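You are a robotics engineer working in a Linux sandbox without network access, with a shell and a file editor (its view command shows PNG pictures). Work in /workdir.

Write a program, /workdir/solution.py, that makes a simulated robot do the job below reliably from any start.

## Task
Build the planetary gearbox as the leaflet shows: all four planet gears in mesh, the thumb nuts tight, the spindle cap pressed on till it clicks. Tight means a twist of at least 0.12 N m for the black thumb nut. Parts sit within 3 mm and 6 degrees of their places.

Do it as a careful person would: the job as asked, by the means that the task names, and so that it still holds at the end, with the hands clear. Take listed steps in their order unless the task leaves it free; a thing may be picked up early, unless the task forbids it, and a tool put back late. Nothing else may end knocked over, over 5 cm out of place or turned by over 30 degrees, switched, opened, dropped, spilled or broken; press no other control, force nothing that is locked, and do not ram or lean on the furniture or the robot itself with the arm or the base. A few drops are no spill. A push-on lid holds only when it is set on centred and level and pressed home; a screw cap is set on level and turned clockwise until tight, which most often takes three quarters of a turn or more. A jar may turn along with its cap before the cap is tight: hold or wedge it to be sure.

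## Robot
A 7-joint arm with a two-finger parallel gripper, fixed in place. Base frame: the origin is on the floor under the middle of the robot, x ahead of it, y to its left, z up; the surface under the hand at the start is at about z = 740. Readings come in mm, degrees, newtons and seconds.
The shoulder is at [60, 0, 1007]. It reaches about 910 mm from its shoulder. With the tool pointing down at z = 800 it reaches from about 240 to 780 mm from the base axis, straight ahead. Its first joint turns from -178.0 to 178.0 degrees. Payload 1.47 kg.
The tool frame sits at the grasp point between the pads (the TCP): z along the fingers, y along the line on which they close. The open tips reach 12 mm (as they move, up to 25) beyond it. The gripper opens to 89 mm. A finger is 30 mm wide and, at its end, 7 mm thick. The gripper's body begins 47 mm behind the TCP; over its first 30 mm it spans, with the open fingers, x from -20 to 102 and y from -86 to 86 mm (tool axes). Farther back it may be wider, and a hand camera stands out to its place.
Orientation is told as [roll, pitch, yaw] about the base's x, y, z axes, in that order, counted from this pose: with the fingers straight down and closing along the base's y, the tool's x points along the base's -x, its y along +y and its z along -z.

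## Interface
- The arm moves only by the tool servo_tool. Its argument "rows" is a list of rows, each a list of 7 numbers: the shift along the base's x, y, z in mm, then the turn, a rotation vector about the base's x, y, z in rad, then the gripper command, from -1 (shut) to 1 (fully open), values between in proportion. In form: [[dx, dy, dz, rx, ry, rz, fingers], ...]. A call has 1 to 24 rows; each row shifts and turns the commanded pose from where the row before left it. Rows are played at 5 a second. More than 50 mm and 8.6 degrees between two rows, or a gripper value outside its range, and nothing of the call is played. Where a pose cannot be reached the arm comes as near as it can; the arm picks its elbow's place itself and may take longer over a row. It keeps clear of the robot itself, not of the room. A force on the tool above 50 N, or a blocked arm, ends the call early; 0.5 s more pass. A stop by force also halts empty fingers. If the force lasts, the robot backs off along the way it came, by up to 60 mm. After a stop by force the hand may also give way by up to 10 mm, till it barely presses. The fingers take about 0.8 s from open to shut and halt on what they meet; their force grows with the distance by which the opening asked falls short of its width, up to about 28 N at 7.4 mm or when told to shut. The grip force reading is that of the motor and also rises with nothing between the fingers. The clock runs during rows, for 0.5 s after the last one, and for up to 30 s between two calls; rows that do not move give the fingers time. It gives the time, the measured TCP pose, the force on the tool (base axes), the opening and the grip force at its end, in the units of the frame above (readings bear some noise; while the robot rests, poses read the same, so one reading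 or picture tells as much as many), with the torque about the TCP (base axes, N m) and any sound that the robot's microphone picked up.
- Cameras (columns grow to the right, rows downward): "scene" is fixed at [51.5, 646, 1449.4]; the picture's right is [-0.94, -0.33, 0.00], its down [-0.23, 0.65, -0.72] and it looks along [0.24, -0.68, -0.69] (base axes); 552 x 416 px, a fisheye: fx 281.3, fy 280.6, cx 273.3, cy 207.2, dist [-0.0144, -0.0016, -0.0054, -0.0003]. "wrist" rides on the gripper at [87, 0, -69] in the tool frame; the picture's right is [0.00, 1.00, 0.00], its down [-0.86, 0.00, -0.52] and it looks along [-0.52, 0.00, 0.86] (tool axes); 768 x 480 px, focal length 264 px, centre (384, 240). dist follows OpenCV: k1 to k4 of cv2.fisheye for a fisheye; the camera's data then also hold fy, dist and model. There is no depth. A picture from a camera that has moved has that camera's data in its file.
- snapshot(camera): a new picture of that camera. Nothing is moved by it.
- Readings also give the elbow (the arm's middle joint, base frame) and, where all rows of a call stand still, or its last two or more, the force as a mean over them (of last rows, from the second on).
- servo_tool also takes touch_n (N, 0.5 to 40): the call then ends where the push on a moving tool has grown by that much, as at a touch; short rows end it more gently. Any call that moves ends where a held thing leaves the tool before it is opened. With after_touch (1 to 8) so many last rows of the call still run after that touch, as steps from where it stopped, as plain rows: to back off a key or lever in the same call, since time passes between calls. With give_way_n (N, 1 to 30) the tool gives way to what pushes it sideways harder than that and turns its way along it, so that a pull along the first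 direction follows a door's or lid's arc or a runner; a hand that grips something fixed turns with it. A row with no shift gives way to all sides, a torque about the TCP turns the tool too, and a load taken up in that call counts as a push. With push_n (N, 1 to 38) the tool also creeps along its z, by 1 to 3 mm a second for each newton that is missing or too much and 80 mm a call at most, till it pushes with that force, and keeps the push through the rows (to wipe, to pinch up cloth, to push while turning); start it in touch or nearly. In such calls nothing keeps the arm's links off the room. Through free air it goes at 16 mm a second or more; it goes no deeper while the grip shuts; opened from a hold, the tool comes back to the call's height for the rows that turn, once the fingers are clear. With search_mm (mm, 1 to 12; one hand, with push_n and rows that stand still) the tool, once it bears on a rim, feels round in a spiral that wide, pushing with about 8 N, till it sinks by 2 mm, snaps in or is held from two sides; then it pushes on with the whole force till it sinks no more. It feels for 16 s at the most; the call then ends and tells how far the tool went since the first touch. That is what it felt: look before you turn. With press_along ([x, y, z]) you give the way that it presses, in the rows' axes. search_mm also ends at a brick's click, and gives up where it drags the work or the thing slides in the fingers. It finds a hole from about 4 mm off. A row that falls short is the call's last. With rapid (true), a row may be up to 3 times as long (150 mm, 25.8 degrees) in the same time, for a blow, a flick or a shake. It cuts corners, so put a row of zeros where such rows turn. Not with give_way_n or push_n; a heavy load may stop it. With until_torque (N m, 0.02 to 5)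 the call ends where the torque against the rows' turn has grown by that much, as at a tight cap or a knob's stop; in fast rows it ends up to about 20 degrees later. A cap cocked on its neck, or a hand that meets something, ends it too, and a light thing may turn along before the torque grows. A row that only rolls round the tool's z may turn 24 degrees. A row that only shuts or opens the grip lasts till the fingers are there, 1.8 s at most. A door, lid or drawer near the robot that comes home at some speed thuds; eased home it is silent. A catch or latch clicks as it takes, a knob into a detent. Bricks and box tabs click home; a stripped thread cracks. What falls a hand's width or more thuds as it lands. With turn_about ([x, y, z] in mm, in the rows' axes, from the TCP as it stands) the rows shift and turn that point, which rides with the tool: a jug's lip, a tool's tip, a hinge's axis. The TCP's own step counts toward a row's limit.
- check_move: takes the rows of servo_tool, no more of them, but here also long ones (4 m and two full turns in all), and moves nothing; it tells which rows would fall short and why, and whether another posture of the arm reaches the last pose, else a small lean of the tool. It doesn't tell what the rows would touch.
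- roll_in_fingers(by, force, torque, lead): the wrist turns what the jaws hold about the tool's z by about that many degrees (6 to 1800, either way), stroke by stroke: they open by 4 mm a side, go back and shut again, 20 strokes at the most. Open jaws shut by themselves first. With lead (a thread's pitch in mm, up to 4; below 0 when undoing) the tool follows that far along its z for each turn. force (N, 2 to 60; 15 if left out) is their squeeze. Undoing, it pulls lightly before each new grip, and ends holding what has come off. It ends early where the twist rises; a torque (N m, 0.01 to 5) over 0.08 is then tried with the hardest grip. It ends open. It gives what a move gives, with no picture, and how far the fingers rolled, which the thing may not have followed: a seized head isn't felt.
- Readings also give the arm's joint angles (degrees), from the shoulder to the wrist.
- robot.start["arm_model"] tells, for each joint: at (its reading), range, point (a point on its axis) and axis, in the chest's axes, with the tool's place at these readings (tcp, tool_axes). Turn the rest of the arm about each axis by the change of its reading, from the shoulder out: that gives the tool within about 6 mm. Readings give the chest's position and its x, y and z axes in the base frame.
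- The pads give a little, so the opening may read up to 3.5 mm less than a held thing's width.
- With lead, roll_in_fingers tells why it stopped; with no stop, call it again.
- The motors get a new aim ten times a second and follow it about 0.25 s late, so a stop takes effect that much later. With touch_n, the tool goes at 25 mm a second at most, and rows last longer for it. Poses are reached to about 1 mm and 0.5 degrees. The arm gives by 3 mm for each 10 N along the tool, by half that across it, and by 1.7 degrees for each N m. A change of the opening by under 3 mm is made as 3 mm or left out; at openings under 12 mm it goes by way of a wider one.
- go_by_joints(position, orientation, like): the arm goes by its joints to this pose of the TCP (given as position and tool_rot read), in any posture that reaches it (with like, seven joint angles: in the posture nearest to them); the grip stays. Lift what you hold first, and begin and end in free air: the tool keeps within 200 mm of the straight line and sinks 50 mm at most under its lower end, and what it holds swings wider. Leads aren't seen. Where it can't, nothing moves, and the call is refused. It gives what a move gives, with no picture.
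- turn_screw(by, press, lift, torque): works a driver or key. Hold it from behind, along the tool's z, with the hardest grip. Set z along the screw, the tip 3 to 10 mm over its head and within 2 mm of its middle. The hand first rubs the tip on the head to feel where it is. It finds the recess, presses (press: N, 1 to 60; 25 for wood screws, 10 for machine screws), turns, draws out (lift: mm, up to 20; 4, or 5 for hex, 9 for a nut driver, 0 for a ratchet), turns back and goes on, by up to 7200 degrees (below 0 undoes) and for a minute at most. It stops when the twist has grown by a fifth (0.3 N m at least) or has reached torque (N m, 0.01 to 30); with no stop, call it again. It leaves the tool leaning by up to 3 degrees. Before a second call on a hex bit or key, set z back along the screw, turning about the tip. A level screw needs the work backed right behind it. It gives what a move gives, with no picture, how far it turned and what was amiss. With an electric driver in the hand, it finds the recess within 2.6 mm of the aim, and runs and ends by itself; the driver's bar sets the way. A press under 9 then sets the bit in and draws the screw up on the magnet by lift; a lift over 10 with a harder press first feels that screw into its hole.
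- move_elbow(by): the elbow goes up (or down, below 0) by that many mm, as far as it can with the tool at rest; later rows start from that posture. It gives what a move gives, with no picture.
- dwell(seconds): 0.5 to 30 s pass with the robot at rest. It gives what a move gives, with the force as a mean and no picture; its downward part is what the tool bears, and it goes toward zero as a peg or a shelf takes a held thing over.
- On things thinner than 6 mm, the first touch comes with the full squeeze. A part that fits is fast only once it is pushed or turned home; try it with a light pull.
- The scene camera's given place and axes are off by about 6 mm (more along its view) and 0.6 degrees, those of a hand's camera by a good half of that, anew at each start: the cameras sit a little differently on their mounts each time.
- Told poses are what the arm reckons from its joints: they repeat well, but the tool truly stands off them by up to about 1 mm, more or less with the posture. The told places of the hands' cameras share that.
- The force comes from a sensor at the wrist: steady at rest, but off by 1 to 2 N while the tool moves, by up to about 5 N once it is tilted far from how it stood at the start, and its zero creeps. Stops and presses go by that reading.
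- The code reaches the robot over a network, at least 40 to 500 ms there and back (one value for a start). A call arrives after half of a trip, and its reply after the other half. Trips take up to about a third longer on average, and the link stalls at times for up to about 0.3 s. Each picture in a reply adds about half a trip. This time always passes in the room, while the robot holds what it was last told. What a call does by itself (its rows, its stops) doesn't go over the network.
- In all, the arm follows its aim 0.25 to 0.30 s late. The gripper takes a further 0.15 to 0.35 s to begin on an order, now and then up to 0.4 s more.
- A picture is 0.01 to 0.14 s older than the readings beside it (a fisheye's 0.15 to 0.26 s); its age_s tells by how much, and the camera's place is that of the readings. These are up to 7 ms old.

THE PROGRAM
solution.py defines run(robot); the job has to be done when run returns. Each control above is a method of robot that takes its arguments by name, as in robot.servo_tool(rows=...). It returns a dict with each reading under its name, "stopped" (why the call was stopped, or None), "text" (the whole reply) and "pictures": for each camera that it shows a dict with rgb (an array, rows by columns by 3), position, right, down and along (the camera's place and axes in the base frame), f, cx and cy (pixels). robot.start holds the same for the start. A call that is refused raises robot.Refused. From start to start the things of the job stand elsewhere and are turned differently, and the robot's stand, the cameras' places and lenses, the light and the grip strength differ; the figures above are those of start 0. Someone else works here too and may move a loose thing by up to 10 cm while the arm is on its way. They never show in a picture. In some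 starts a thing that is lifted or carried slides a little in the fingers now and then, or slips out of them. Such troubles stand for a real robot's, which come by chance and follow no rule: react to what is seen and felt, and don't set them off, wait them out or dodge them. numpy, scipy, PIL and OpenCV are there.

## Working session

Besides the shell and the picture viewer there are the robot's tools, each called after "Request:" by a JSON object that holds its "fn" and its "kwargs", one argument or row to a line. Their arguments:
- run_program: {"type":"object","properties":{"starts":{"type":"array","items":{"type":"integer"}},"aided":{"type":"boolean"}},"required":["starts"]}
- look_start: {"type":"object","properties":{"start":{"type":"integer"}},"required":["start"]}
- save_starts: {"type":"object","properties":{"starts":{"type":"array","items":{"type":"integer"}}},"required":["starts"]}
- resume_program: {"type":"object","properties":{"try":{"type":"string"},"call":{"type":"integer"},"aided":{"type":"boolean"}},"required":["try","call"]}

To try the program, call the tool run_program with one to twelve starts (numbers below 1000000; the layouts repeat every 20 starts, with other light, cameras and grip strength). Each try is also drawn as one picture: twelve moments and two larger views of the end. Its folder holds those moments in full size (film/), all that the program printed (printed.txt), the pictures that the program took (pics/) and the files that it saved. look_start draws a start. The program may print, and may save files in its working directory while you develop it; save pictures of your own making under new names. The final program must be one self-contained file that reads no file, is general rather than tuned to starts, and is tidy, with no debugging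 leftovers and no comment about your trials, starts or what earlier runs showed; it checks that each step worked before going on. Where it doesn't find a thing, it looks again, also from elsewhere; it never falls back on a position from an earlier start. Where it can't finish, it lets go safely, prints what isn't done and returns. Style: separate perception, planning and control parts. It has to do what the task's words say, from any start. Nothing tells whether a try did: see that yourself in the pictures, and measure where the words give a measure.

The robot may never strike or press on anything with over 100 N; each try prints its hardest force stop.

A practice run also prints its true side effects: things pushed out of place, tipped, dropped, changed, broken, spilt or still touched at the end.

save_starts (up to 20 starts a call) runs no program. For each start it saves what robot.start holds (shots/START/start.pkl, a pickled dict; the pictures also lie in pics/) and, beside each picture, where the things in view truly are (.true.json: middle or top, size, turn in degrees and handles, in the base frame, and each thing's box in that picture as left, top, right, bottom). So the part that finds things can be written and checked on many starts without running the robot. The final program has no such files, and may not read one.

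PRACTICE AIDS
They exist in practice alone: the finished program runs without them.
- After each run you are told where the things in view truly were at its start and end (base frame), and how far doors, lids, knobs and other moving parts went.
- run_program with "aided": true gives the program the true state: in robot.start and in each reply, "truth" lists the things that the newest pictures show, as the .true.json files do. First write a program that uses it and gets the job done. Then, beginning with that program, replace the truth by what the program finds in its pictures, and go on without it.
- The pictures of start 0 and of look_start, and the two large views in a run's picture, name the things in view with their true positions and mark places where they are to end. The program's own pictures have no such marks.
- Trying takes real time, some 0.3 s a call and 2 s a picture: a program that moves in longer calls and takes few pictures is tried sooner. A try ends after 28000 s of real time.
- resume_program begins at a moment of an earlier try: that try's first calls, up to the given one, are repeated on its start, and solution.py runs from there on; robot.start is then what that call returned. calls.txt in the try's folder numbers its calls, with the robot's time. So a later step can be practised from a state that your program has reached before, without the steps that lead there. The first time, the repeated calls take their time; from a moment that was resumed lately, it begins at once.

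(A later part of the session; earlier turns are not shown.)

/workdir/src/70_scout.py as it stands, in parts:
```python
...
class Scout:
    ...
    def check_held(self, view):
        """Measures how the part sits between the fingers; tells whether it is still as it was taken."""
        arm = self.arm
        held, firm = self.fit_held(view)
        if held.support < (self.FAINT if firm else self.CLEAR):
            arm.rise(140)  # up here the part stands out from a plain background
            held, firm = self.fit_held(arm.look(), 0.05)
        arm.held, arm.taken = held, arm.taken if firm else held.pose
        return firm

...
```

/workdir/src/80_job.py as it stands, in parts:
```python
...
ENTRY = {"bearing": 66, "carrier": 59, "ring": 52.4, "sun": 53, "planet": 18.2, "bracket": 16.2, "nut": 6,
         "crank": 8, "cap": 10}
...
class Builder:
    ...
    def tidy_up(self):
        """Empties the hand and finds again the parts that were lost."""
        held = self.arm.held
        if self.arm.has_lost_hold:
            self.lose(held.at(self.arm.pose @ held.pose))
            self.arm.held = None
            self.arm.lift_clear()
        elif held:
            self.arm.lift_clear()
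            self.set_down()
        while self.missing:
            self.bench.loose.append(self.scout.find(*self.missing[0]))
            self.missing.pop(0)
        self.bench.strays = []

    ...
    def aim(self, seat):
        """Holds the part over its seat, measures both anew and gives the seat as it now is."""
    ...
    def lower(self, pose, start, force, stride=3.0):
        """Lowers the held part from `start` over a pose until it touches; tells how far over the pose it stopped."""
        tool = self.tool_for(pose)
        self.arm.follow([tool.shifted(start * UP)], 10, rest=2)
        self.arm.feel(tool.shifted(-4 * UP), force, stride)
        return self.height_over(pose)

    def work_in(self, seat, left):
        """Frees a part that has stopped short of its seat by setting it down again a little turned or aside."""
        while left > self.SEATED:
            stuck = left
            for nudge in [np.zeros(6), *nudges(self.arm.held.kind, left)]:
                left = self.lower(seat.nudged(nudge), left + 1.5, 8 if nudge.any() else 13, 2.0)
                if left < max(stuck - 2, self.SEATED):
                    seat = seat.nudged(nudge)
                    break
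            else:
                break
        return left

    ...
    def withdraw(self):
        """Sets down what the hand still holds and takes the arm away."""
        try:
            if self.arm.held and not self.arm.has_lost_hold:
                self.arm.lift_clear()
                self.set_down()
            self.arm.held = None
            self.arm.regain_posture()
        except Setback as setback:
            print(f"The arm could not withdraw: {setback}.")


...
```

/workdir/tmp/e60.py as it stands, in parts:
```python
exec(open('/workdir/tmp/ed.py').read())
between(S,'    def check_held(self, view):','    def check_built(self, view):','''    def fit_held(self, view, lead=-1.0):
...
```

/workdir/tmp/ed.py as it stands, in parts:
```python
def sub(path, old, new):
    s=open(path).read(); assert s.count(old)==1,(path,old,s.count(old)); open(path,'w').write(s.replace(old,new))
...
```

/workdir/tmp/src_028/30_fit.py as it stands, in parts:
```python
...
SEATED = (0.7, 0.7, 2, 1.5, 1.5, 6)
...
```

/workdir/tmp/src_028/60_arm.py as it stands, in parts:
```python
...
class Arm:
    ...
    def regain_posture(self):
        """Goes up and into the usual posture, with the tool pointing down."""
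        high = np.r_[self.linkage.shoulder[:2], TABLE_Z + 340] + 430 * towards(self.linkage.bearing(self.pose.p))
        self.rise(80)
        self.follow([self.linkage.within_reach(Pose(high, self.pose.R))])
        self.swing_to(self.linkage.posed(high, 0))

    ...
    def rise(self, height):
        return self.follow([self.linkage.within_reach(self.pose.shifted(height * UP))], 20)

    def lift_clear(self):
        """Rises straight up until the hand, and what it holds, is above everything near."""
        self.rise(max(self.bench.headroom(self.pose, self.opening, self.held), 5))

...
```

```bash
cd /workdir && cat > tmp/e61.py <<'E'
exec(open('/workdir/tmp/ed.py').read())
sub(J,'''    def work_in(self, seat, left):
        """Frees a part that has stopped short of its seat by setting it down again a little turned or aside."""
        while left > self.SEATED:''','''    def work_in(self, seat, left, enough=SEATED):
        """Frees a part that has stopped short of its seat by setting it down again a little turned or aside."""
        while left > enough:''')
sub(J,'if left < max(stuck - 2, self.SEATED):','if left < max(stuck - 2, enough):')
sub(J,'''        arm = self.arm
        arm.clicked = False
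        for _ in range(3):
            seat = self.aim(seat)
            if self.lower(seat, ENTRY["cap"] + 4, 6) < ENTRY["cap"] - 1.5:
                break''','''        arm, started = self.arm, ENTRY["cap"] - 1.5
        arm.clicked = False
        for _ in range(2):
            seat = self.aim(seat)
            if self.work_in(seat, self.lower(seat, ENTRY["cap"] + 4, 6), started) <= started:
                break''')
sub(J,'''        """Sets down what the hand still holds and takes the arm away."""''','''        """Sets down what the hand still holds and raises it well clear."""''')
sub(J,'''            self.arm.held = None
            self.arm.regain_posture()''','''            self.arm.held = None
            self.arm.lift_clear()
            self.arm.rise(130)''')
E
python tmp/e61.py && cat src/00_head.py src/10_solids.py
```

```text
"""Builds the planetary gearbox of the leaflet with one arm and its wrist camera.

The file has five parts: geometry and models of the parts, perception, planning,
control of the arm, and the job itself.  Lengths are in mm, angles in degrees.
"""
from functools import cached_property, reduce
from itertools import product

import cv2
import numpy as np
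from scipy import ndimage
from scipy.spatial.transform import Rotation

cv2.setNumThreads(1)

UP = np.array([0.0, 0.0, 1.0])
TABLE_Z = 740.0
BOARD_Z = TABLE_Z + 9.0
PEDESTAL = 7.0  # the bearing waits on a pedestal of this height


# =============================================================================
# Geometry
# =============================================================================

def unit(v):
    v = np.asarray(v, float)
    return v / np.maximum(np.linalg.norm(v, axis=-1, keepdims=True), 1e-9)


def wrap(angle, period=360.0):
    return (angle + period / 2) % period - period / 2


def heading(v):
    return np.degrees(np.arctan2(v[1], v[0]))


def towards(angle):
    """The level unit vector with this heading."""
    return np.array([np.cos(np.radians(angle)), np.sin(np.radians(angle)), 0.0])


def turn(axis, angle):
    return Rotation.from_rotvec(unit(axis) * np.radians(angle)).as_matrix()


def turn_vector(matrix):
    return Rotation.from_matrix(matrix).as_rotvec()


def angle_between(a, b):
    return np.degrees(np.arccos(np.clip(unit(a) @ unit(b), -1, 1)))


def swing(a, b):
    """The smallest rotation that takes direction a to direction b."""
    axis = np.cross(a, b)
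    if np.linalg.norm(axis) < 1e-9:
        axis = np.cross(a, [0.6, 0.8, 0.0] if abs(a[2]) > 0.5 else UP)
    return turn(axis, angle_between(a, b))


class Pose:
    """A rigid transform: rotation R, then shift p."""

    def __init__(self, p=(0, 0, 0), R=None):
        self.p = np.array(p, float)
        self.R = np.eye(3) if R is None else np.array(R, float)

    @staticmethod
    def level(p, yaw=0.0):
        return Pose(p, turn(UP, yaw))

    def __matmul__(self, other):
        return Pose(self.R @ other.p + self.p, self.R @ other.R)

    def __call__(self, points):
        return np.asarray(points, float) @ self.R.T + self.p

    def inverse(self):
        return Pose(-self.R.T @ self.p, self.R.T)

    def shifted(self, shift):
        return Pose(self.p + shift, self.R)

    def turned(self, rotation, about=None):
        about = self.p if about is None else about
        return Pose(about + rotation @ (self.p - about), rotation @ self.R)

    def nudged(self, step):
        """This pose after a step of three shifts and a rotation vector."""
        return Pose(self.p + step[:3], Rotation.from_rotvec(step[3:]).as_matrix() @ self.R)

    def step_to(self, other):
        return np.r_[other.p - self.p, turn_vector(other.R @ self.R.T)]

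    def gap_to(self, other):
        step = self.step_to(other)
        return np.linalg.norm(step[:3]), np.degrees(np.linalg.norm(step[3:]))

    @property
    def axis(self):
        return self.R[:, 2]

    @property
    def tilt(self):
        return angle_between(self.axis, UP)

    @property
    def yaw(self):
        return heading((swing(self.axis, UP) @ self.R)[:, 0])


def circle(radius, centre=(0, 0), count=48):
    angles = np.arange(count) * 2 * np.pi / count
    return np.array(centre, float)[:2] + radius * np.c_[np.cos(angles), np.sin(angles)]


def rectangle(width, depth):
    return np.array([[1, -1], [1, 1], [-1, 1], [-1, -1]]) * [width / 2, depth / 2]


def toothed(count, flank, phase=0.0):
    """Outline with `count` teeth; `flank` lists (radius, half width) from root to tip."""
    radii, halves = np.array(flank, float).T
    offsets = np.arcsin(halves / radii)
    angles = np.radians(phase + np.arange(count) * 360 / count)[:, None] + np.r_[-offsets, offsets[::-1]]
    radii = np.r_[radii, radii[::-1]]
    return np.stack([radii * np.cos(angles), radii * np.sin(angles)], -1).reshape(-1, 2)


def outside(polygon, points):
    """How far each point lies outside a convex polygon (negative inside)."""
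    normals = unit(np.roll(polygon, -1, 0) - polygon)[:, ::-1] * [1, -1]
    normals *= np.sign(np.sum(normals * (polygon - polygon.mean(0)), 1, keepdims=True))
    return np.max(np.sum((np.asarray(points)[..., None, :2] - polygon) * normals, -1), -1)


def outline_depth(outline, points):
    """How far each 2D point lies inside a polygon (negative outside)."""
    low = outline.min(0) - 3
    size = np.ceil((outline.max(0) + 3 - low) * 8).astype(int)
    mask = np.zeros(size[::-1], np.uint8)
    cv2.fillPoly(mask, [np.round((outline - low) * 8 * 16).astype(np.int32)], 1, shift=4)
    depth = (cv2.distanceTransform(mask, cv2.DIST_L2, 5) - cv2.distanceTransform(1 - mask, cv2.DIST_L2, 5)) / 8
    cells = (points - low) * 8
    return ndimage.map_coordinates(depth, [cells[:, 1], cells[:, 0]], order=1, mode="nearest") - 0.06


def outline_edges(outline, z, spacing):
    """Evenly spread points and tangents along a closed outline at height z."""
    sides = np.roll(outline, -1, 0) - outline
    ends = np.cumsum(np.linalg.norm(sides, axis=1))
    count = max(12, int(ends[-1] / spacing))
    along = (np.arange(count) + 0.5) * ends[-1] / count
    side = np.searchsorted(ends, along)
    tangents = unit(sides[side])
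    points = outline[side] + sides[side] - tangents * (ends[side] - along)[:, None]
    return np.c_[points, np.full(count, z)], np.c_[tangents, np.zeros(count)]


class Prism:
    """A polygon drawn out along z; only a ribbed one shows more than its upper rim clearly."""

    def __init__(self, outline, z0, z1, ribbed=True):
        self.outline, self.z0, self.z1, self.ribbed = np.array(outline, float), z0, z1, ribbed
        self.corners = np.vstack([np.c_[self.outline, np.full(len(self.outline), z)] for z in (z0, z1)])

    def depth(self, xy, z):
        return np.minimum(outline_depth(self.outline, xy)[:, None], np.minimum(z - self.z0, self.z1 - z))

    def edges(self, spacing):
        found = [outline_edges(self.outline, z, spacing) for z in (self.z0, self.z1)]
        if not self.ribbed:
            return found[1:]
        sides = unit(np.roll(self.outline, -1, 0) - self.outline)
        sharp = self.outline[np.sum(sides * np.roll(sides, 1, 0), 1) < 0.7]
        heights = np.arange(self.z0 + spacing, self.z1 - spacing / 2, 2 * spacing)
        points = np.array([[*corner, z] for corner in sharp for z in heights]).reshape(-1, 3)
        return found + [(points, np.tile(UP, (len(points), 1)))]

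    def limbs(self, eye, spacing):
        return []


class Round:
    """A body of revolution; `profile` lists (radius, z) from bottom to top."""

    def __init__(self, profile, centre=(0, 0)):
        self.radii, self.heights = np.array(profile, float).T
        self.centre = np.array(centre, float)[:2]
        self.corners = np.vstack([np.c_[circle(r, self.centre, 24), np.full(24, z)] for r, z in profile])

    def depth(self, xy, z):
        radial = np.interp(z, self.heights, self.radii) - np.linalg.norm(xy - self.centre, axis=1)[:, None]
        return np.minimum(radial, np.minimum(z - self.heights[0], self.heights[-1] - z))

    def edges(self, spacing):
        return [outline_edges(circle(r, self.centre, 96), z, spacing) for r, z in zip(self.radii, self.heights)]

    def limbs(self, eye, spacing):
        """The lines along which the straight wall turns away from an eye."""
        offset = eye[:2] - self.centre
        found = []
        for r, r1, z0, z1 in zip(self.radii, self.radii[1:], self.heights, self.heights[1:]):
            if r == r1 and np.linalg.norm(offset) > 1.5 * r:
                half = np.degrees(np.arccos(r / np.linalg.norm(offset)))
                points = np.array([[*(self.centre + r * towards(heading(offset) + side)[:2]), z]
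                                   for side in (-half, half) for z in np.arange(z0 + spacing / 2, z1, spacing)])
                found.append((points.reshape(-1, 3), np.tile(UP, (len(points), 1))))
        return found


def rod(radius, z0, z1, centre=(0, 0), tip=None):
    """A cylinder; tip = (radius, length) tapers its upper end."""
    top = [(radius, z1)] if tip is None else [(radius, z1 - tip[1]), (tip[0], z1)]
    return Round([(radius, z0)] + top, centre)


class Shape:
    """Solids less holes, with the edges that a camera can see on them; marks add edges of colour."""

    CELL = 0.5

    def __init__(self, solids, holes=(), spacing=1.0, marks=()):
        self.solids, self.holes, self.spacing, self.marks = list(solids), list(holes), spacing, list(marks)
        self.corners = np.vstack([solid.corners for solid in self.solids])
        self.low, self.high = self.corners.min(0), self.corners.max(0)
        self.height = self.high[2]
        self.radius = np.linalg.norm(self.corners[:, :2], axis=1).max()

    @cached_property
    def depths(self):
        """Depth under the surface on a grid, in tenths of a mm."""
        x, y, z = (np.arange(a - 1, b + 1.4, self.CELL, dtype=np.float32) for a, b in zip(self.low, self.high))
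        grid = np.full((len(x), len(y), len(z)), -20, np.int8)
        for sign, pieces in ((1, self.solids), (-1, self.holes)):
            for piece in pieces:
                low, high = piece.corners.min(0) - 1.5, piece.corners.max(0) + 1.5
                box = tuple(slice(*np.searchsorted(v, [a, b])) for v, a, b in zip((x, y, z), low, high))
                xy = np.stack(np.meshgrid(x[box[0]], y[box[1]], indexing="ij"), -1)
                levels = z[box[2]] if sign > 0 else piece.corners[:, 2].mean(keepdims=True)
                depth = np.clip(piece.depth(xy.reshape(-1, 2), levels) * 10, -20, 20).round().astype(np.int8)
                depth = depth.reshape(*xy.shape[:2], -1)
                grid[box] = np.maximum(grid[box], depth) if sign > 0 else np.minimum(grid[box], -depth)
        return grid

    @cached_property
    def skin(self):
        """Points spread over the surface, about 2.5 mm apart."""
        points = np.argwhere((self.depths >= -1) & (self.depths <= 4)) * self.CELL + self.low - 1
        points = points[np.argsort(-np.linalg.norm(points - [0, 0, self.height / 2], axis=1))]
        return points[np.unique((points // 2.5).astype(int) @ [1, 1000, 1000000], return_index=True)[1]]

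    def depth_at(self, points):
        cells = (points.reshape(-1, 3) - (self.low - 1)) / self.CELL
        depth = ndimage.map_coordinates(self.depths, cells.T, np.float32, order=1, cval=-20)
        return depth.reshape(points.shape[:-1]) / 10

    @cached_property
    def creases(self):
        """Points and tangents of the sharp edges, without those buried in a solid or in a flat face."""
        found = [edge for piece in self.solids + self.holes for edge in piece.edges(self.spacing)]
        points, tangents = (np.vstack(column) for column in zip(*found))
        across = unit(np.cross(tangents, UP) + np.cross(tangents, [1e-3, 0, 0]))
        ring = circle(0.9, count=24)
        probes = points[:, None] + ring[:, :1] * across[:, None] + ring[:, 1:] * np.cross(tangents, across)[:, None]
        filled = (self.depth_at(probes) > -0.02).mean(1)
        sharp = (filled > 0.04) & (filled < 0.9) & (np.abs(filled - 0.52) > 0.06)
        keep = sharp & (np.abs(self.depth_at(points)) < 0.35)
        marked = [edge for mark in self.marks for edge in mark.edges(self.spacing)]
        return tuple(np.vstack(column) for column in zip((points[keep], tangents[keep]), *marked))

    def edges(self, eye):
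        limbs = [limb for solid in self.solids for limb in solid.limbs(eye, self.spacing)]
        return (np.vstack(column) for column in zip(self.creases, *limbs))

    def hides(self, points, eye, margin=0.2):
        """Whether the way from each point to the eye leads through this shape."""
        rays = unit(eye - points)
        with np.errstate(divide="ignore", invalid="ignore"):
            bounds = np.stack([(self.low - margin - points) / rays, (self.high + margin - points) / rays])
        near = np.maximum(np.nanmax(bounds.min(0), 1), 0)
        far = np.nanmin(bounds.max(0), 1)
        hidden = np.zeros(len(points), bool)
        crossing = np.flatnonzero(far > near)
        if len(crossing):
            lengths = (far - near)[crossing]
            steps = near[crossing, None] + lengths[:, None] * np.linspace(0, 1, int(lengths.max() / 0.8) + 2)
            cells = (points[crossing, None] + steps[..., None] * rays[crossing, None] - (self.low - 1)) / self.CELL
            cells = np.clip(cells + 0.5, 0, np.array(self.depths.shape) - 1).astype(np.intp)
            hidden[crossing] = (self.depths[cells[..., 0], cells[..., 1], cells[..., 2]] > 10 * margin).any(1)
        return hidden
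```

```bash
cd /workdir && cat src/40_detect.py src/45_locate.py
```

```text
# =============================================================================
# Perception: finding things by colour and outline
# =============================================================================

PAINT = {"base": "slate", "bearing": "red", "carrier": "pale", "ring": "blue", "sun": "yellow", "planet": "orange",
         "bracket": "pale", "nut": "black", "crank": "red", "cap": "green"}


def over(value, limit, width):
    """A soft step from 0 to 1."""
    return np.clip((value - limit) / width + 0.5, 0, 1)


def log_colour(rgb):
    """Red and blue against green, and brightness."""
    logs = np.log(np.asarray(rgb, np.float32) + 4)
    return np.stack([logs[..., 0] - logs[..., 1], logs[..., 2] - logs[..., 1], logs[..., 1]], -1)


def table_tint(views):
    """Red and blue of the table, which is the least warm of the large areas in views from high up."""
    samples = np.vstack([log_colour(view.smooth[::4, ::4])[view.unmasked[::4, ::4] > 0] for view in views])
    samples = samples[samples[:, 2] > np.percentile(samples[:, 2], 55), :2]
    warmth = samples[:, 0] - samples[:, 1]
    tint = np.median(samples[warmth < np.percentile(warmth, 30)], 0)
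    for window in (0.06, 0.05, 0.04, 0.04):
        tint = np.median(samples[np.abs(samples - tint).max(1) < window], 0)
    return tint


def colours_at(view, pixels, tint):
    """The colours at some pixels against the table's, whose brightness changes with each picture's exposure."""
    samples = log_colour(view.smooth[::6, ::6])[view.unmasked[::6, ::6] > 0]
    grey = samples[np.abs(samples[:, :2] - tint).max(1) < 0.045, 2]
    light = np.percentile(grey, 75) if len(grey) > 0.08 * len(samples) else np.median(samples[:, 2]) - 0.2
    rgb = cv2.remap(view.smooth, pixels, None, cv2.INTER_LINEAR)
    colours = log_colour(rgb) - np.r_[tint, light].astype(np.float32)
    clipped = (rgb.max(-1) > 247) & (rgb[..., 1] > 170)  # overexposed wood and white get their colours back
    woody = clipped & (colours[..., 1] < np.interp(rgb[..., 1], (242, 253), (-0.17, -0.09))) & (rgb[..., 2] < 238)
    colours[clipped & ~woody, :2] = 0.09, -0.08
    colours[woody & (colours[..., 1] > -0.55) & (colours[..., 0] < 0.4), :2] = 0.22, -0.31
    return colours


def paint_share(colour, paint):
    """How surely each colour, measured against the table's, is that paint."""
    red, blue, light = np.moveaxis(colour, -1, 0)
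    warmth = red - blue
    return {
        "table": lambda: over(-np.abs(warmth), -0.06, 0.05) * over(-np.abs(red), -0.1, 0.05) * over(light, -0.5, 0.2),
        "wood": lambda: (over(warmth, 0.36, 0.1) * over(-warmth, -0.85, 0.1) * over(light, -0.35, 0.2)
                         * over(-np.abs(red - 0.415 * warmth), -0.045, 0.03)),
        "pale": lambda: over(warmth, 0.05, 0.04) * over(-warmth, -0.34, 0.1) * over(light, -0.65, 0.2),
        "slate": lambda: over(-np.abs(warmth), -0.2, 0.1) * over(-light, 0.3, 0.15),
        "black": lambda: (over(-light, 0.55, 0.4) * over(-red, -0.45, 0.15) * over(red, -0.1, 0.1)
                          * over(blue, -0.7, 0.2) * over(-blue, -0.15, 0.1)),
        "blue": lambda: over(blue, 0.17, 0.12),
        "green": lambda: over(-red, 0.08, 0.12) * over(-blue, 0.22, 0.15),
        "yellow": lambda: over(-blue, 0.7, 0.25) * over(red, 0.05, 0.1) * over(-red, -0.48, 0.1),
        "orange": lambda: over(red, 0.5, 0.15) * over(-blue - 0.4 * red, 0, 0.12),
        "red": lambda: over(red, 0.22, 0.15) * over(blue + 0.4 * red, 0, 0.1),
    }[paint]()


def lookalikes(kind, things):
    """The things that bear the same paint as a part, the black knob of the crank included."""
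    return [thing for thing in things if PAINT[thing.kind] == PAINT[kind] or (kind, thing.kind) == ("nut", "crank")]


def painted_points(kind):
    """The points of a part's surface that bear its paint."""
    points = SHAPES[kind].skin
    if kind == "bearing":
        return np.c_[circle(7.6), np.full(48, 7.0)]
    return points[points[:, 2] < {"base": 10, "crank": 8.5}.get(kind, np.inf)]


def blot(pixels, shape, gap):
    """A mask that covers the pixels and the gaps between them."""
    mask = np.zeros(shape, np.uint8)
    cells = np.round(pixels).astype(int)
    columns, rows = cells[np.all((cells >= 0) & (cells < shape[::-1]), axis=1)].T
    mask[rows, columns] = 1
    return cv2.morphologyEx(mask, cv2.MORPH_CLOSE, np.ones((gap, gap), np.uint8)).astype(np.float32)


def disc(diameter):
    return cv2.getStructuringElement(cv2.MORPH_ELLIPSE, (int(diameter) | 1,) * 2)


class Chart:
    """Pictures laid flat on a stretch of the table."""

    def __init__(self, views, low, high, cell, tint):
        self.views, self.cell, self.corner, self.tint = views, cell, np.array(low[:2], float), tint
        self.grid = np.stack(np.meshgrid(np.arange(low[0], high[0], cell), np.arange(low[1], high[1], cell)), -1)
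        self.layers = {}

    def layer(self, height):
        """Each view's colours on a level plane, and how well it sees them."""
        if height not in self.layers:
            points = np.dstack([self.grid, np.full(self.grid.shape[:2], height)])
            colours, weights = [], []
            for view in self.views:
                pixels = view.pixels(points).astype(np.float32)
                colours.append(colours_at(view, pixels, self.tint))
                rays = view.camera.p - points
                sharpness = rays[..., 2] / np.linalg.norm(rays, axis=2) ** 3
                exposed = np.where(view.smooth[..., 2] > 235, 0.2, 1).astype(np.float32)
                weights.append(cv2.remap(view.unmasked * exposed, pixels, None, cv2.INTER_NEAREST) * sharpness)
            self.layers[height] = np.array(colours), np.array(weights, np.float32)
        return self.layers[height]

    def share(self, paint, height):
        colours, weights = self.layer(height)
        return (paint_share(colours, paint) * weights).sum(0) / (weights.sum(0) + 1e-9)

    def patches(self, mask):
        """The outlines of a mask's patches, the largest first."""
        outlines = cv2.findContours(mask.astype(np.uint8), cv2.RETR_EXTERNAL, cv2.CHAIN_APPROX_SIMPLE)[0]
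        outlines = sorted(outlines, key=cv2.contourArea, reverse=True)
        return [(self.corner + outline[:, 0] * self.cell).astype(np.float32) for outline in outlines]

    def beside(self, outlines):
        """How far each cell lies from the nearest of some convex outlines."""
        mask = np.ones(self.grid.shape[:2], np.uint8)
        for outline in outlines:
            cv2.fillConvexPoly(mask, np.round((outline - self.corner) / self.cell).astype(np.int32), 0)
        return cv2.distanceTransform(mask, cv2.DIST_L2, 3).astype(float) * self.cell

    def boards(self):
        wood = (cv2.blur(self.share("wood", BOARD_Z), (3, 3)) > 0.5).astype(np.uint8)
        found = []
        for patch in self.patches(cv2.morphologyEx(wood, cv2.MORPH_OPEN, disc(10 / self.cell))):
            middle, size, angle = cv2.minAreaRect(patch)
            if 170 < min(size) and max(size) < 300 and cv2.contourArea(patch) > 0.6 * np.prod(size):
                found.append(cv2.boxPoints((middle, np.add(size, self.cell), angle)).astype(float))
        return found

    def leaflet(self, boards):
        """The footprint of the leaflet, found by its front edge, or None."""
        colours, weights = self.layer(TABLE_Z)
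        bare = (paint_share(colours, "table") * (weights > 0)).max(0)
        signs = (self.share("pale", TABLE_Z) * (1 - bare) - bare).astype(np.float32)
        middle, half = np.mean(boards, (0, 1)), int(250 / self.cell)
        behind = (self.grid - middle) @ unit(middle) > 50
        offsets = (np.indices((2 * half + 1,) * 2).T - half) * self.cell
        footprint = rectangle(LEAFLET_DEPTH, LEAFLET_WIDTH) + [LEAFLET_DEPTH / 2, 0]
        best, found = 0.35, None
        for facing in heading(middle) + np.arange(-60, 61, 2):
            depth, across = offsets @ towards(facing)[:2], np.abs(offsets @ towards(facing + 90)[:2])
            inside = (np.abs(depth - 25) < 25) & (across < LEAFLET_WIDTH / 2)
            around = (np.abs(depth - 10) < 40) & (across < LEAFLET_WIDTH / 2 + 30) & ~inside
            score = cv2.filter2D(signs, -1, (inside / inside.sum() - around / around.sum()) / 2) * behind
            if score.max() > best:
                best, front = score.max(), self.grid.reshape(-1, 2)[score.argmax()]
                found = front + footprint @ turn(UP, -facing)[:2, :2]
        return found

    def covered(self, things, height):
        """Where things cover a layer in any of the views."""
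        mask = np.zeros(self.grid.shape[:2], np.float32)
        for thing in things:
            for view in self.views:
                rays = thing.skin - view.camera.p
                points = view.camera.p + rays * (height - view.camera.p[2]) / np.minimum(rays[:, 2:], -1)
                mask = np.maximum(mask, blot((points[:, :2] - self.corner) / self.cell, mask.shape, 5))
        return cv2.dilate(mask, disc(3))

    def sightings(self, kind, known, allowed):
        """Places where a patch has a part's paint and outline and is none of the known things, the likeliest first."""
        points = painted_points(kind)
        height = BOARD_Z + {"base": 0, "bearing": 14, "ring": 22, "sun": 14}.get(kind, 7)
        paint = self.share(PAINT[kind], height) * (1 - self.covered(lookalikes(kind, known), height))
        bare = np.minimum(self.share("table", height) + self.share("wood", height), 1)
        half = int((SHAPES[kind].radius + 20) / self.cell)
        score = 0
        for yaw in range(0, {"base": 90, "bracket": 120, "crank": 360}.get(kind, 1), 10):
            inside = blot(Pose.level((0, 0, 0), yaw)(points)[:, :2] / self.cell + half, (2 * half + 1,) * 2, 3)
            around = cv2.dilate(inside, disc(32 / self.cell)) - cv2.dilate(inside, disc(10 / self.cell))
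            fill, spill, free = (cv2.filter2D(image, -1, mask / mask.sum())
                                 for image, mask in ((paint, inside), (paint, around), (bare, around)))
            score = np.maximum(score, (fill - spill) * np.clip(1.5 * free, 0.5, 1))
        score = score * allowed
        peaks = (score > 0.17) & (score == ndimage.maximum_filter(score, int(2 * SHAPES[kind].radius / self.cell)))
        return self.grid[peaks][np.argsort(-score[peaks])]


class Cutout:
    """The signs for and against a paint around a spot, redrawn as a view would show them head-on."""

    def __init__(self, view, spot, reach, cell, paint, tint, others):
        self.eye, self.half = view.camera.p, int(reach / cell)
        self.axes = swing(view.camera.axis, spot - self.eye) @ view.camera.R
        self.focal = np.linalg.norm(spot - self.eye) / cell
        steps = np.arange(-self.half, self.half + 1) * cell
        pixels = view.pixels(spot + np.stack(np.meshgrid(steps, steps), -1) @ self.axes[:, :2].T).astype(np.float32)
        seen = cv2.remap(view.unmasked, pixels, None, cv2.INTER_NEAREST)
        for thing in others:
            seen *= 1 - blot(self.pixels(thing.skin), seen.shape, int(4.5 / cell) | 1)
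        self.signs = ((2 * paint_share(colours_at(view, pixels, tint), paint) - 1) * seen).astype(np.float32)

    def pixels(self, points):
        local = (points - self.eye) @ self.axes
        return local[..., :2] / np.maximum(local[..., 2:], 1) * self.focal + self.half


def attitudes(kind, tilts):
    """Ways in which a part may lie at these tilts, close enough together for one of them to match its outline."""
    for tilt in tilts:
        count = int(22 * np.sin(np.radians(tilt))) + 1
        yaws = range(0, {"ring": 120, "bracket": 120, "crank": 360}.get(kind, 1), 8 if tilt < 20 else 15)
        for side in np.arange(count) * 360 / count:
            yield from (turn(towards(side), tilt) @ turn(UP, yaw) for yaw in yaws)


def outline_matches(views, kind, site, tint, tilts):
    """(share of the outline that is filled, pose) for the ways a part may lie at a site, the best first."""
    shape, highest_foot = SHAPES[kind], site.highest_foot
    centre = painted_points(kind).mean(0)
    points = painted_points(kind) - centre
    extent = np.linalg.norm(points, axis=1).max()
    cell = max(0.9, extent / 22)
    middle = np.r_[site.spot[:2], (TABLE_Z + highest_foot) / 2 + centre[2]]
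    heights = np.arange(TABLE_Z, highest_foot + extent + 2, 2.0)
    steps = np.arange(-24, 24.1, 1.5)
    places = np.stack(np.meshgrid(heights, middle[0] + steps, middle[1] + steps, indexing="ij"), -1)[..., [1, 2, 0]]
    cutouts = [Cutout(view, middle, extent + 45, cell, PAINT[kind], tint, lookalikes(kind, site.others))
               for view in views]
    lookups = [np.clip(np.round(cut.pixels(places)).astype(int), 0, 2 * cut.half) for cut in cutouts]
    half, matches = int(1.2 * extent / cell) + 2, []
    for rotation in attitudes(kind, tilts):
        feet = heights + ((shape.corners - centre) @ rotation[2]).min()
        levels = np.flatnonzero((feet > TABLE_Z - 2) & (feet < highest_foot + 2))
        score, area = 0, 0
        for cut, lookup in zip(cutouts, lookups):
            stencil = blot(cut.pixels(middle + points @ rotation.T) - cut.half + half, (2 * half + 1,) * 2, 3)
            score += cv2.filter2D(cut.signs, -1, stencil)[lookup[levels, ..., 1], lookup[levels, ..., 0]]
            area += stencil.sum()
        best = np.unravel_index(score.argmax(), score.shape)
        matches.append((score[best], score[best] / area, Pose(places[levels][best] - rotation @ centre, rotation)))
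    return [match[1:] for match in sorted(matches, key=lambda match: -match[0])]


def best_of(things):
    return max(things, key=lambda thing: thing.support)


def best_turned(views, thing, spread, others, rounds=NEAR_FIT):
    """The best fit among the turns of a part about its axis that its outline does not tell apart."""
    yaws = {"base": range(0, 360, 90), "carrier": range(0, 90, 11), "sun": range(0, 60, 10), "planet": (0, 10, 20),
            "hexagon": range(0, 60, 15)}
    starts = [thing.at(thing.pose @ Pose.level((0, 0, 0), yaw)) for yaw in yaws.get(thing.kind, (0,))]
    return best_of(fit(views, start, spread, others, rounds) for start in starts)


def flattened(thing, height):
    """A part set level at a height, with its middle kept over the same spot."""
    return thing.at(Pose.level([*thing.middle[:2], height], thing.pose.yaw))


class Site:
    """Where a part is sought: a spot, the things known to stand near it, and the height of the ground."""

    def __init__(self, spot, others, ground):
        self.spot, self.others, self.ground = spot, others, ground
        self.on_build = len(others) > 1 and any(
            thing.kind == "base" and np.linalg.norm(thing.middle[:2] - spot[:2]) < 95 for thing in others)
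        self.highest_foot = TABLE_Z + 85 if self.on_build else BOARD_Z + 9

    def judged(self, thing):
        """A fit, with less support the more it sinks into the ground or into other things, or hangs in the air."""
        points = thing.skin
        depths = [other.shape.depth_at(other.pose.inverse()(points)) for other in self.others]
        inside = sum((depth > 1.2).mean() for depth in depths)
        sunk = (self.ground(points, -5) - points[:, 2]).max()
        aloft = (points[:, 2] - self.ground(points, 5)).min() - PEDESTAL * (thing.kind == "bearing")
        floating = aloft > 3 and all(depth.max() < -1.9 for depth in depths)
        doubt = 0.04 * np.clip(sunk - 1.5, 0, 6) + min(1.5 * inside, 0.3) + 0.06 * floating
        return Thing(thing.kind, thing.pose, thing.support - doubt)

    def stood(self, thing, overturned=False):
        """A part set level, or upside down, on the table, a board or the pedestal unless it lies clearly higher."""
        foot, lowest = thing.middle[2] - thing.shape.height / 2, self.ground(thing.middle[None], -5)[0]
        floors = [lowest, BOARD_Z] + [BOARD_Z + PEDESTAL] * (thing.kind == "bearing")
        floor = min(floors, key=lambda height: abs(height - foot))
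        level = flattened(thing, foot if self.on_build and foot > floor + 4 else floor)
        return level.at(level.pose.turned(turn([1, 0, 0], 180), level.middle)) if overturned else level


def settled(views, site, start, spread):
    """The best fit from a rough start."""
    found = fit(views, start, spread, site.others, WIDE_FIT[1:4])
    return site.judged(best_turned(views, found, spread, site.others))


def flipped(thing):
    """A round part turned over about its widest section, which leaves its outline much the same."""
    skin = thing.shape.skin
    rim = skin[np.linalg.norm(skin[:, :2], axis=1) > 0.9 * thing.shape.radius, 2]
    return thing.at(thing.pose @ Pose((rim.min() + rim.max()) * UP, turn([1, 0, 0], 180)))


def rough_fits(views, kind, site, poses):
    """Fits from the likeliest poses with different axes: a few if one of them is good, else many."""
    axes, fits, best = [], [], -1.0
    for pose in poses:
        if len(fits) >= (3 if best > 0.62 else 24):
            break
        if all(angle_between(pose.axis, axis) > 12 for axis in axes):
            axes.append(pose.axis)
            fits.append(fit(views, Thing(kind, pose), ANYHOW, site.others, WIDE_FIT[1:4]))
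            best = max(best, site.judged(fits[-1]).support)
    return sorted((found for found in fits if found.support > best - 0.1), key=lambda found: -found.support)


def locate_base(views, spot, others):
    """The base near a spot; its edges tell it from its shadow better than its colour does."""
    starts = [Thing("base", Pose.level([*spot[:2], TABLE_Z], yaw)) for yaw in range(0, 90, 10)]
    found = best_of(fit(views, start, ROUGH, others, LOOSE_FIT + WIDE_FIT[:3]) for start in starts)
    starts = [found] + [found.at(found.pose.shifted(7 * towards(side))) for side in range(0, 360, 60)]
    found = best_of(fit(views, start, ROUGH, others) for start in starts)
    return best_turned(views, found, STANDING, others, WIDE_FIT[1:])


def locate_tilted(views, kind, site, tint, tilts):
    """The best fit of a part that lies at about one of these tilts, or None if its paint is not there."""
    poses = [pose for share, pose in outline_matches(views, kind, site, tint, tilts) if share > -0.4]
    if not poses:
        return None
    rough, small = rough_fits(views, kind, site, poses), SHAPES[kind].radius < 20
    askew = [site.judged(best_turned(views, found, ANYHOW, site.others)) for found in rough[:5]]
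    askew += [settled(views, site, flipped(found), ANYHOW) for found in rough[:2] if small]
    best = max(askew, key=lambda found: found.support - 0.05 * found.pose.tilt / 180)
    starts = [Thing(kind, pose) for pose in poses if pose.tilt < 1][:1] + [best] * int(best.pose.tilt < 20)
    starts += [Thing(kind, Pose([*site.spot[:2], BOARD_Z]))] * int(small)
    level = [settled(views, site, site.stood(start), STANDING) for start in starts]
    overturned = [settled(views, site, site.stood(best, True), STANDING)] if small else []
    return max([best, *level, *overturned], key=lambda found: found.support + 0.04 * (found.pose.tilt < 1)
               + 0.03 * (found.pose.tilt > 179) - 0.04 * found.pose.tilt / 180)


def locate(views, kind, site, tint):
    """The part of this kind that lies at a site, in whatever way, or None.  Large parts seldom lie far from level."""
    if kind == "base":
        return locate_base(views, site.spot, site.others)
    slight, steep = (0, 14), (30, 45, 60, 75, 90, 105, 125, 150, 180)
    if SHAPES[kind].radius < 20:
        return locate_tilted(views, kind, site, tint, slight + steep)
    found = locate_tilted(views, kind, site, tint, slight)
    if found and found.support < 0.55:
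        return best_of([found, locate_tilted(views, kind, site, tint, steep) or found])
    return found
```

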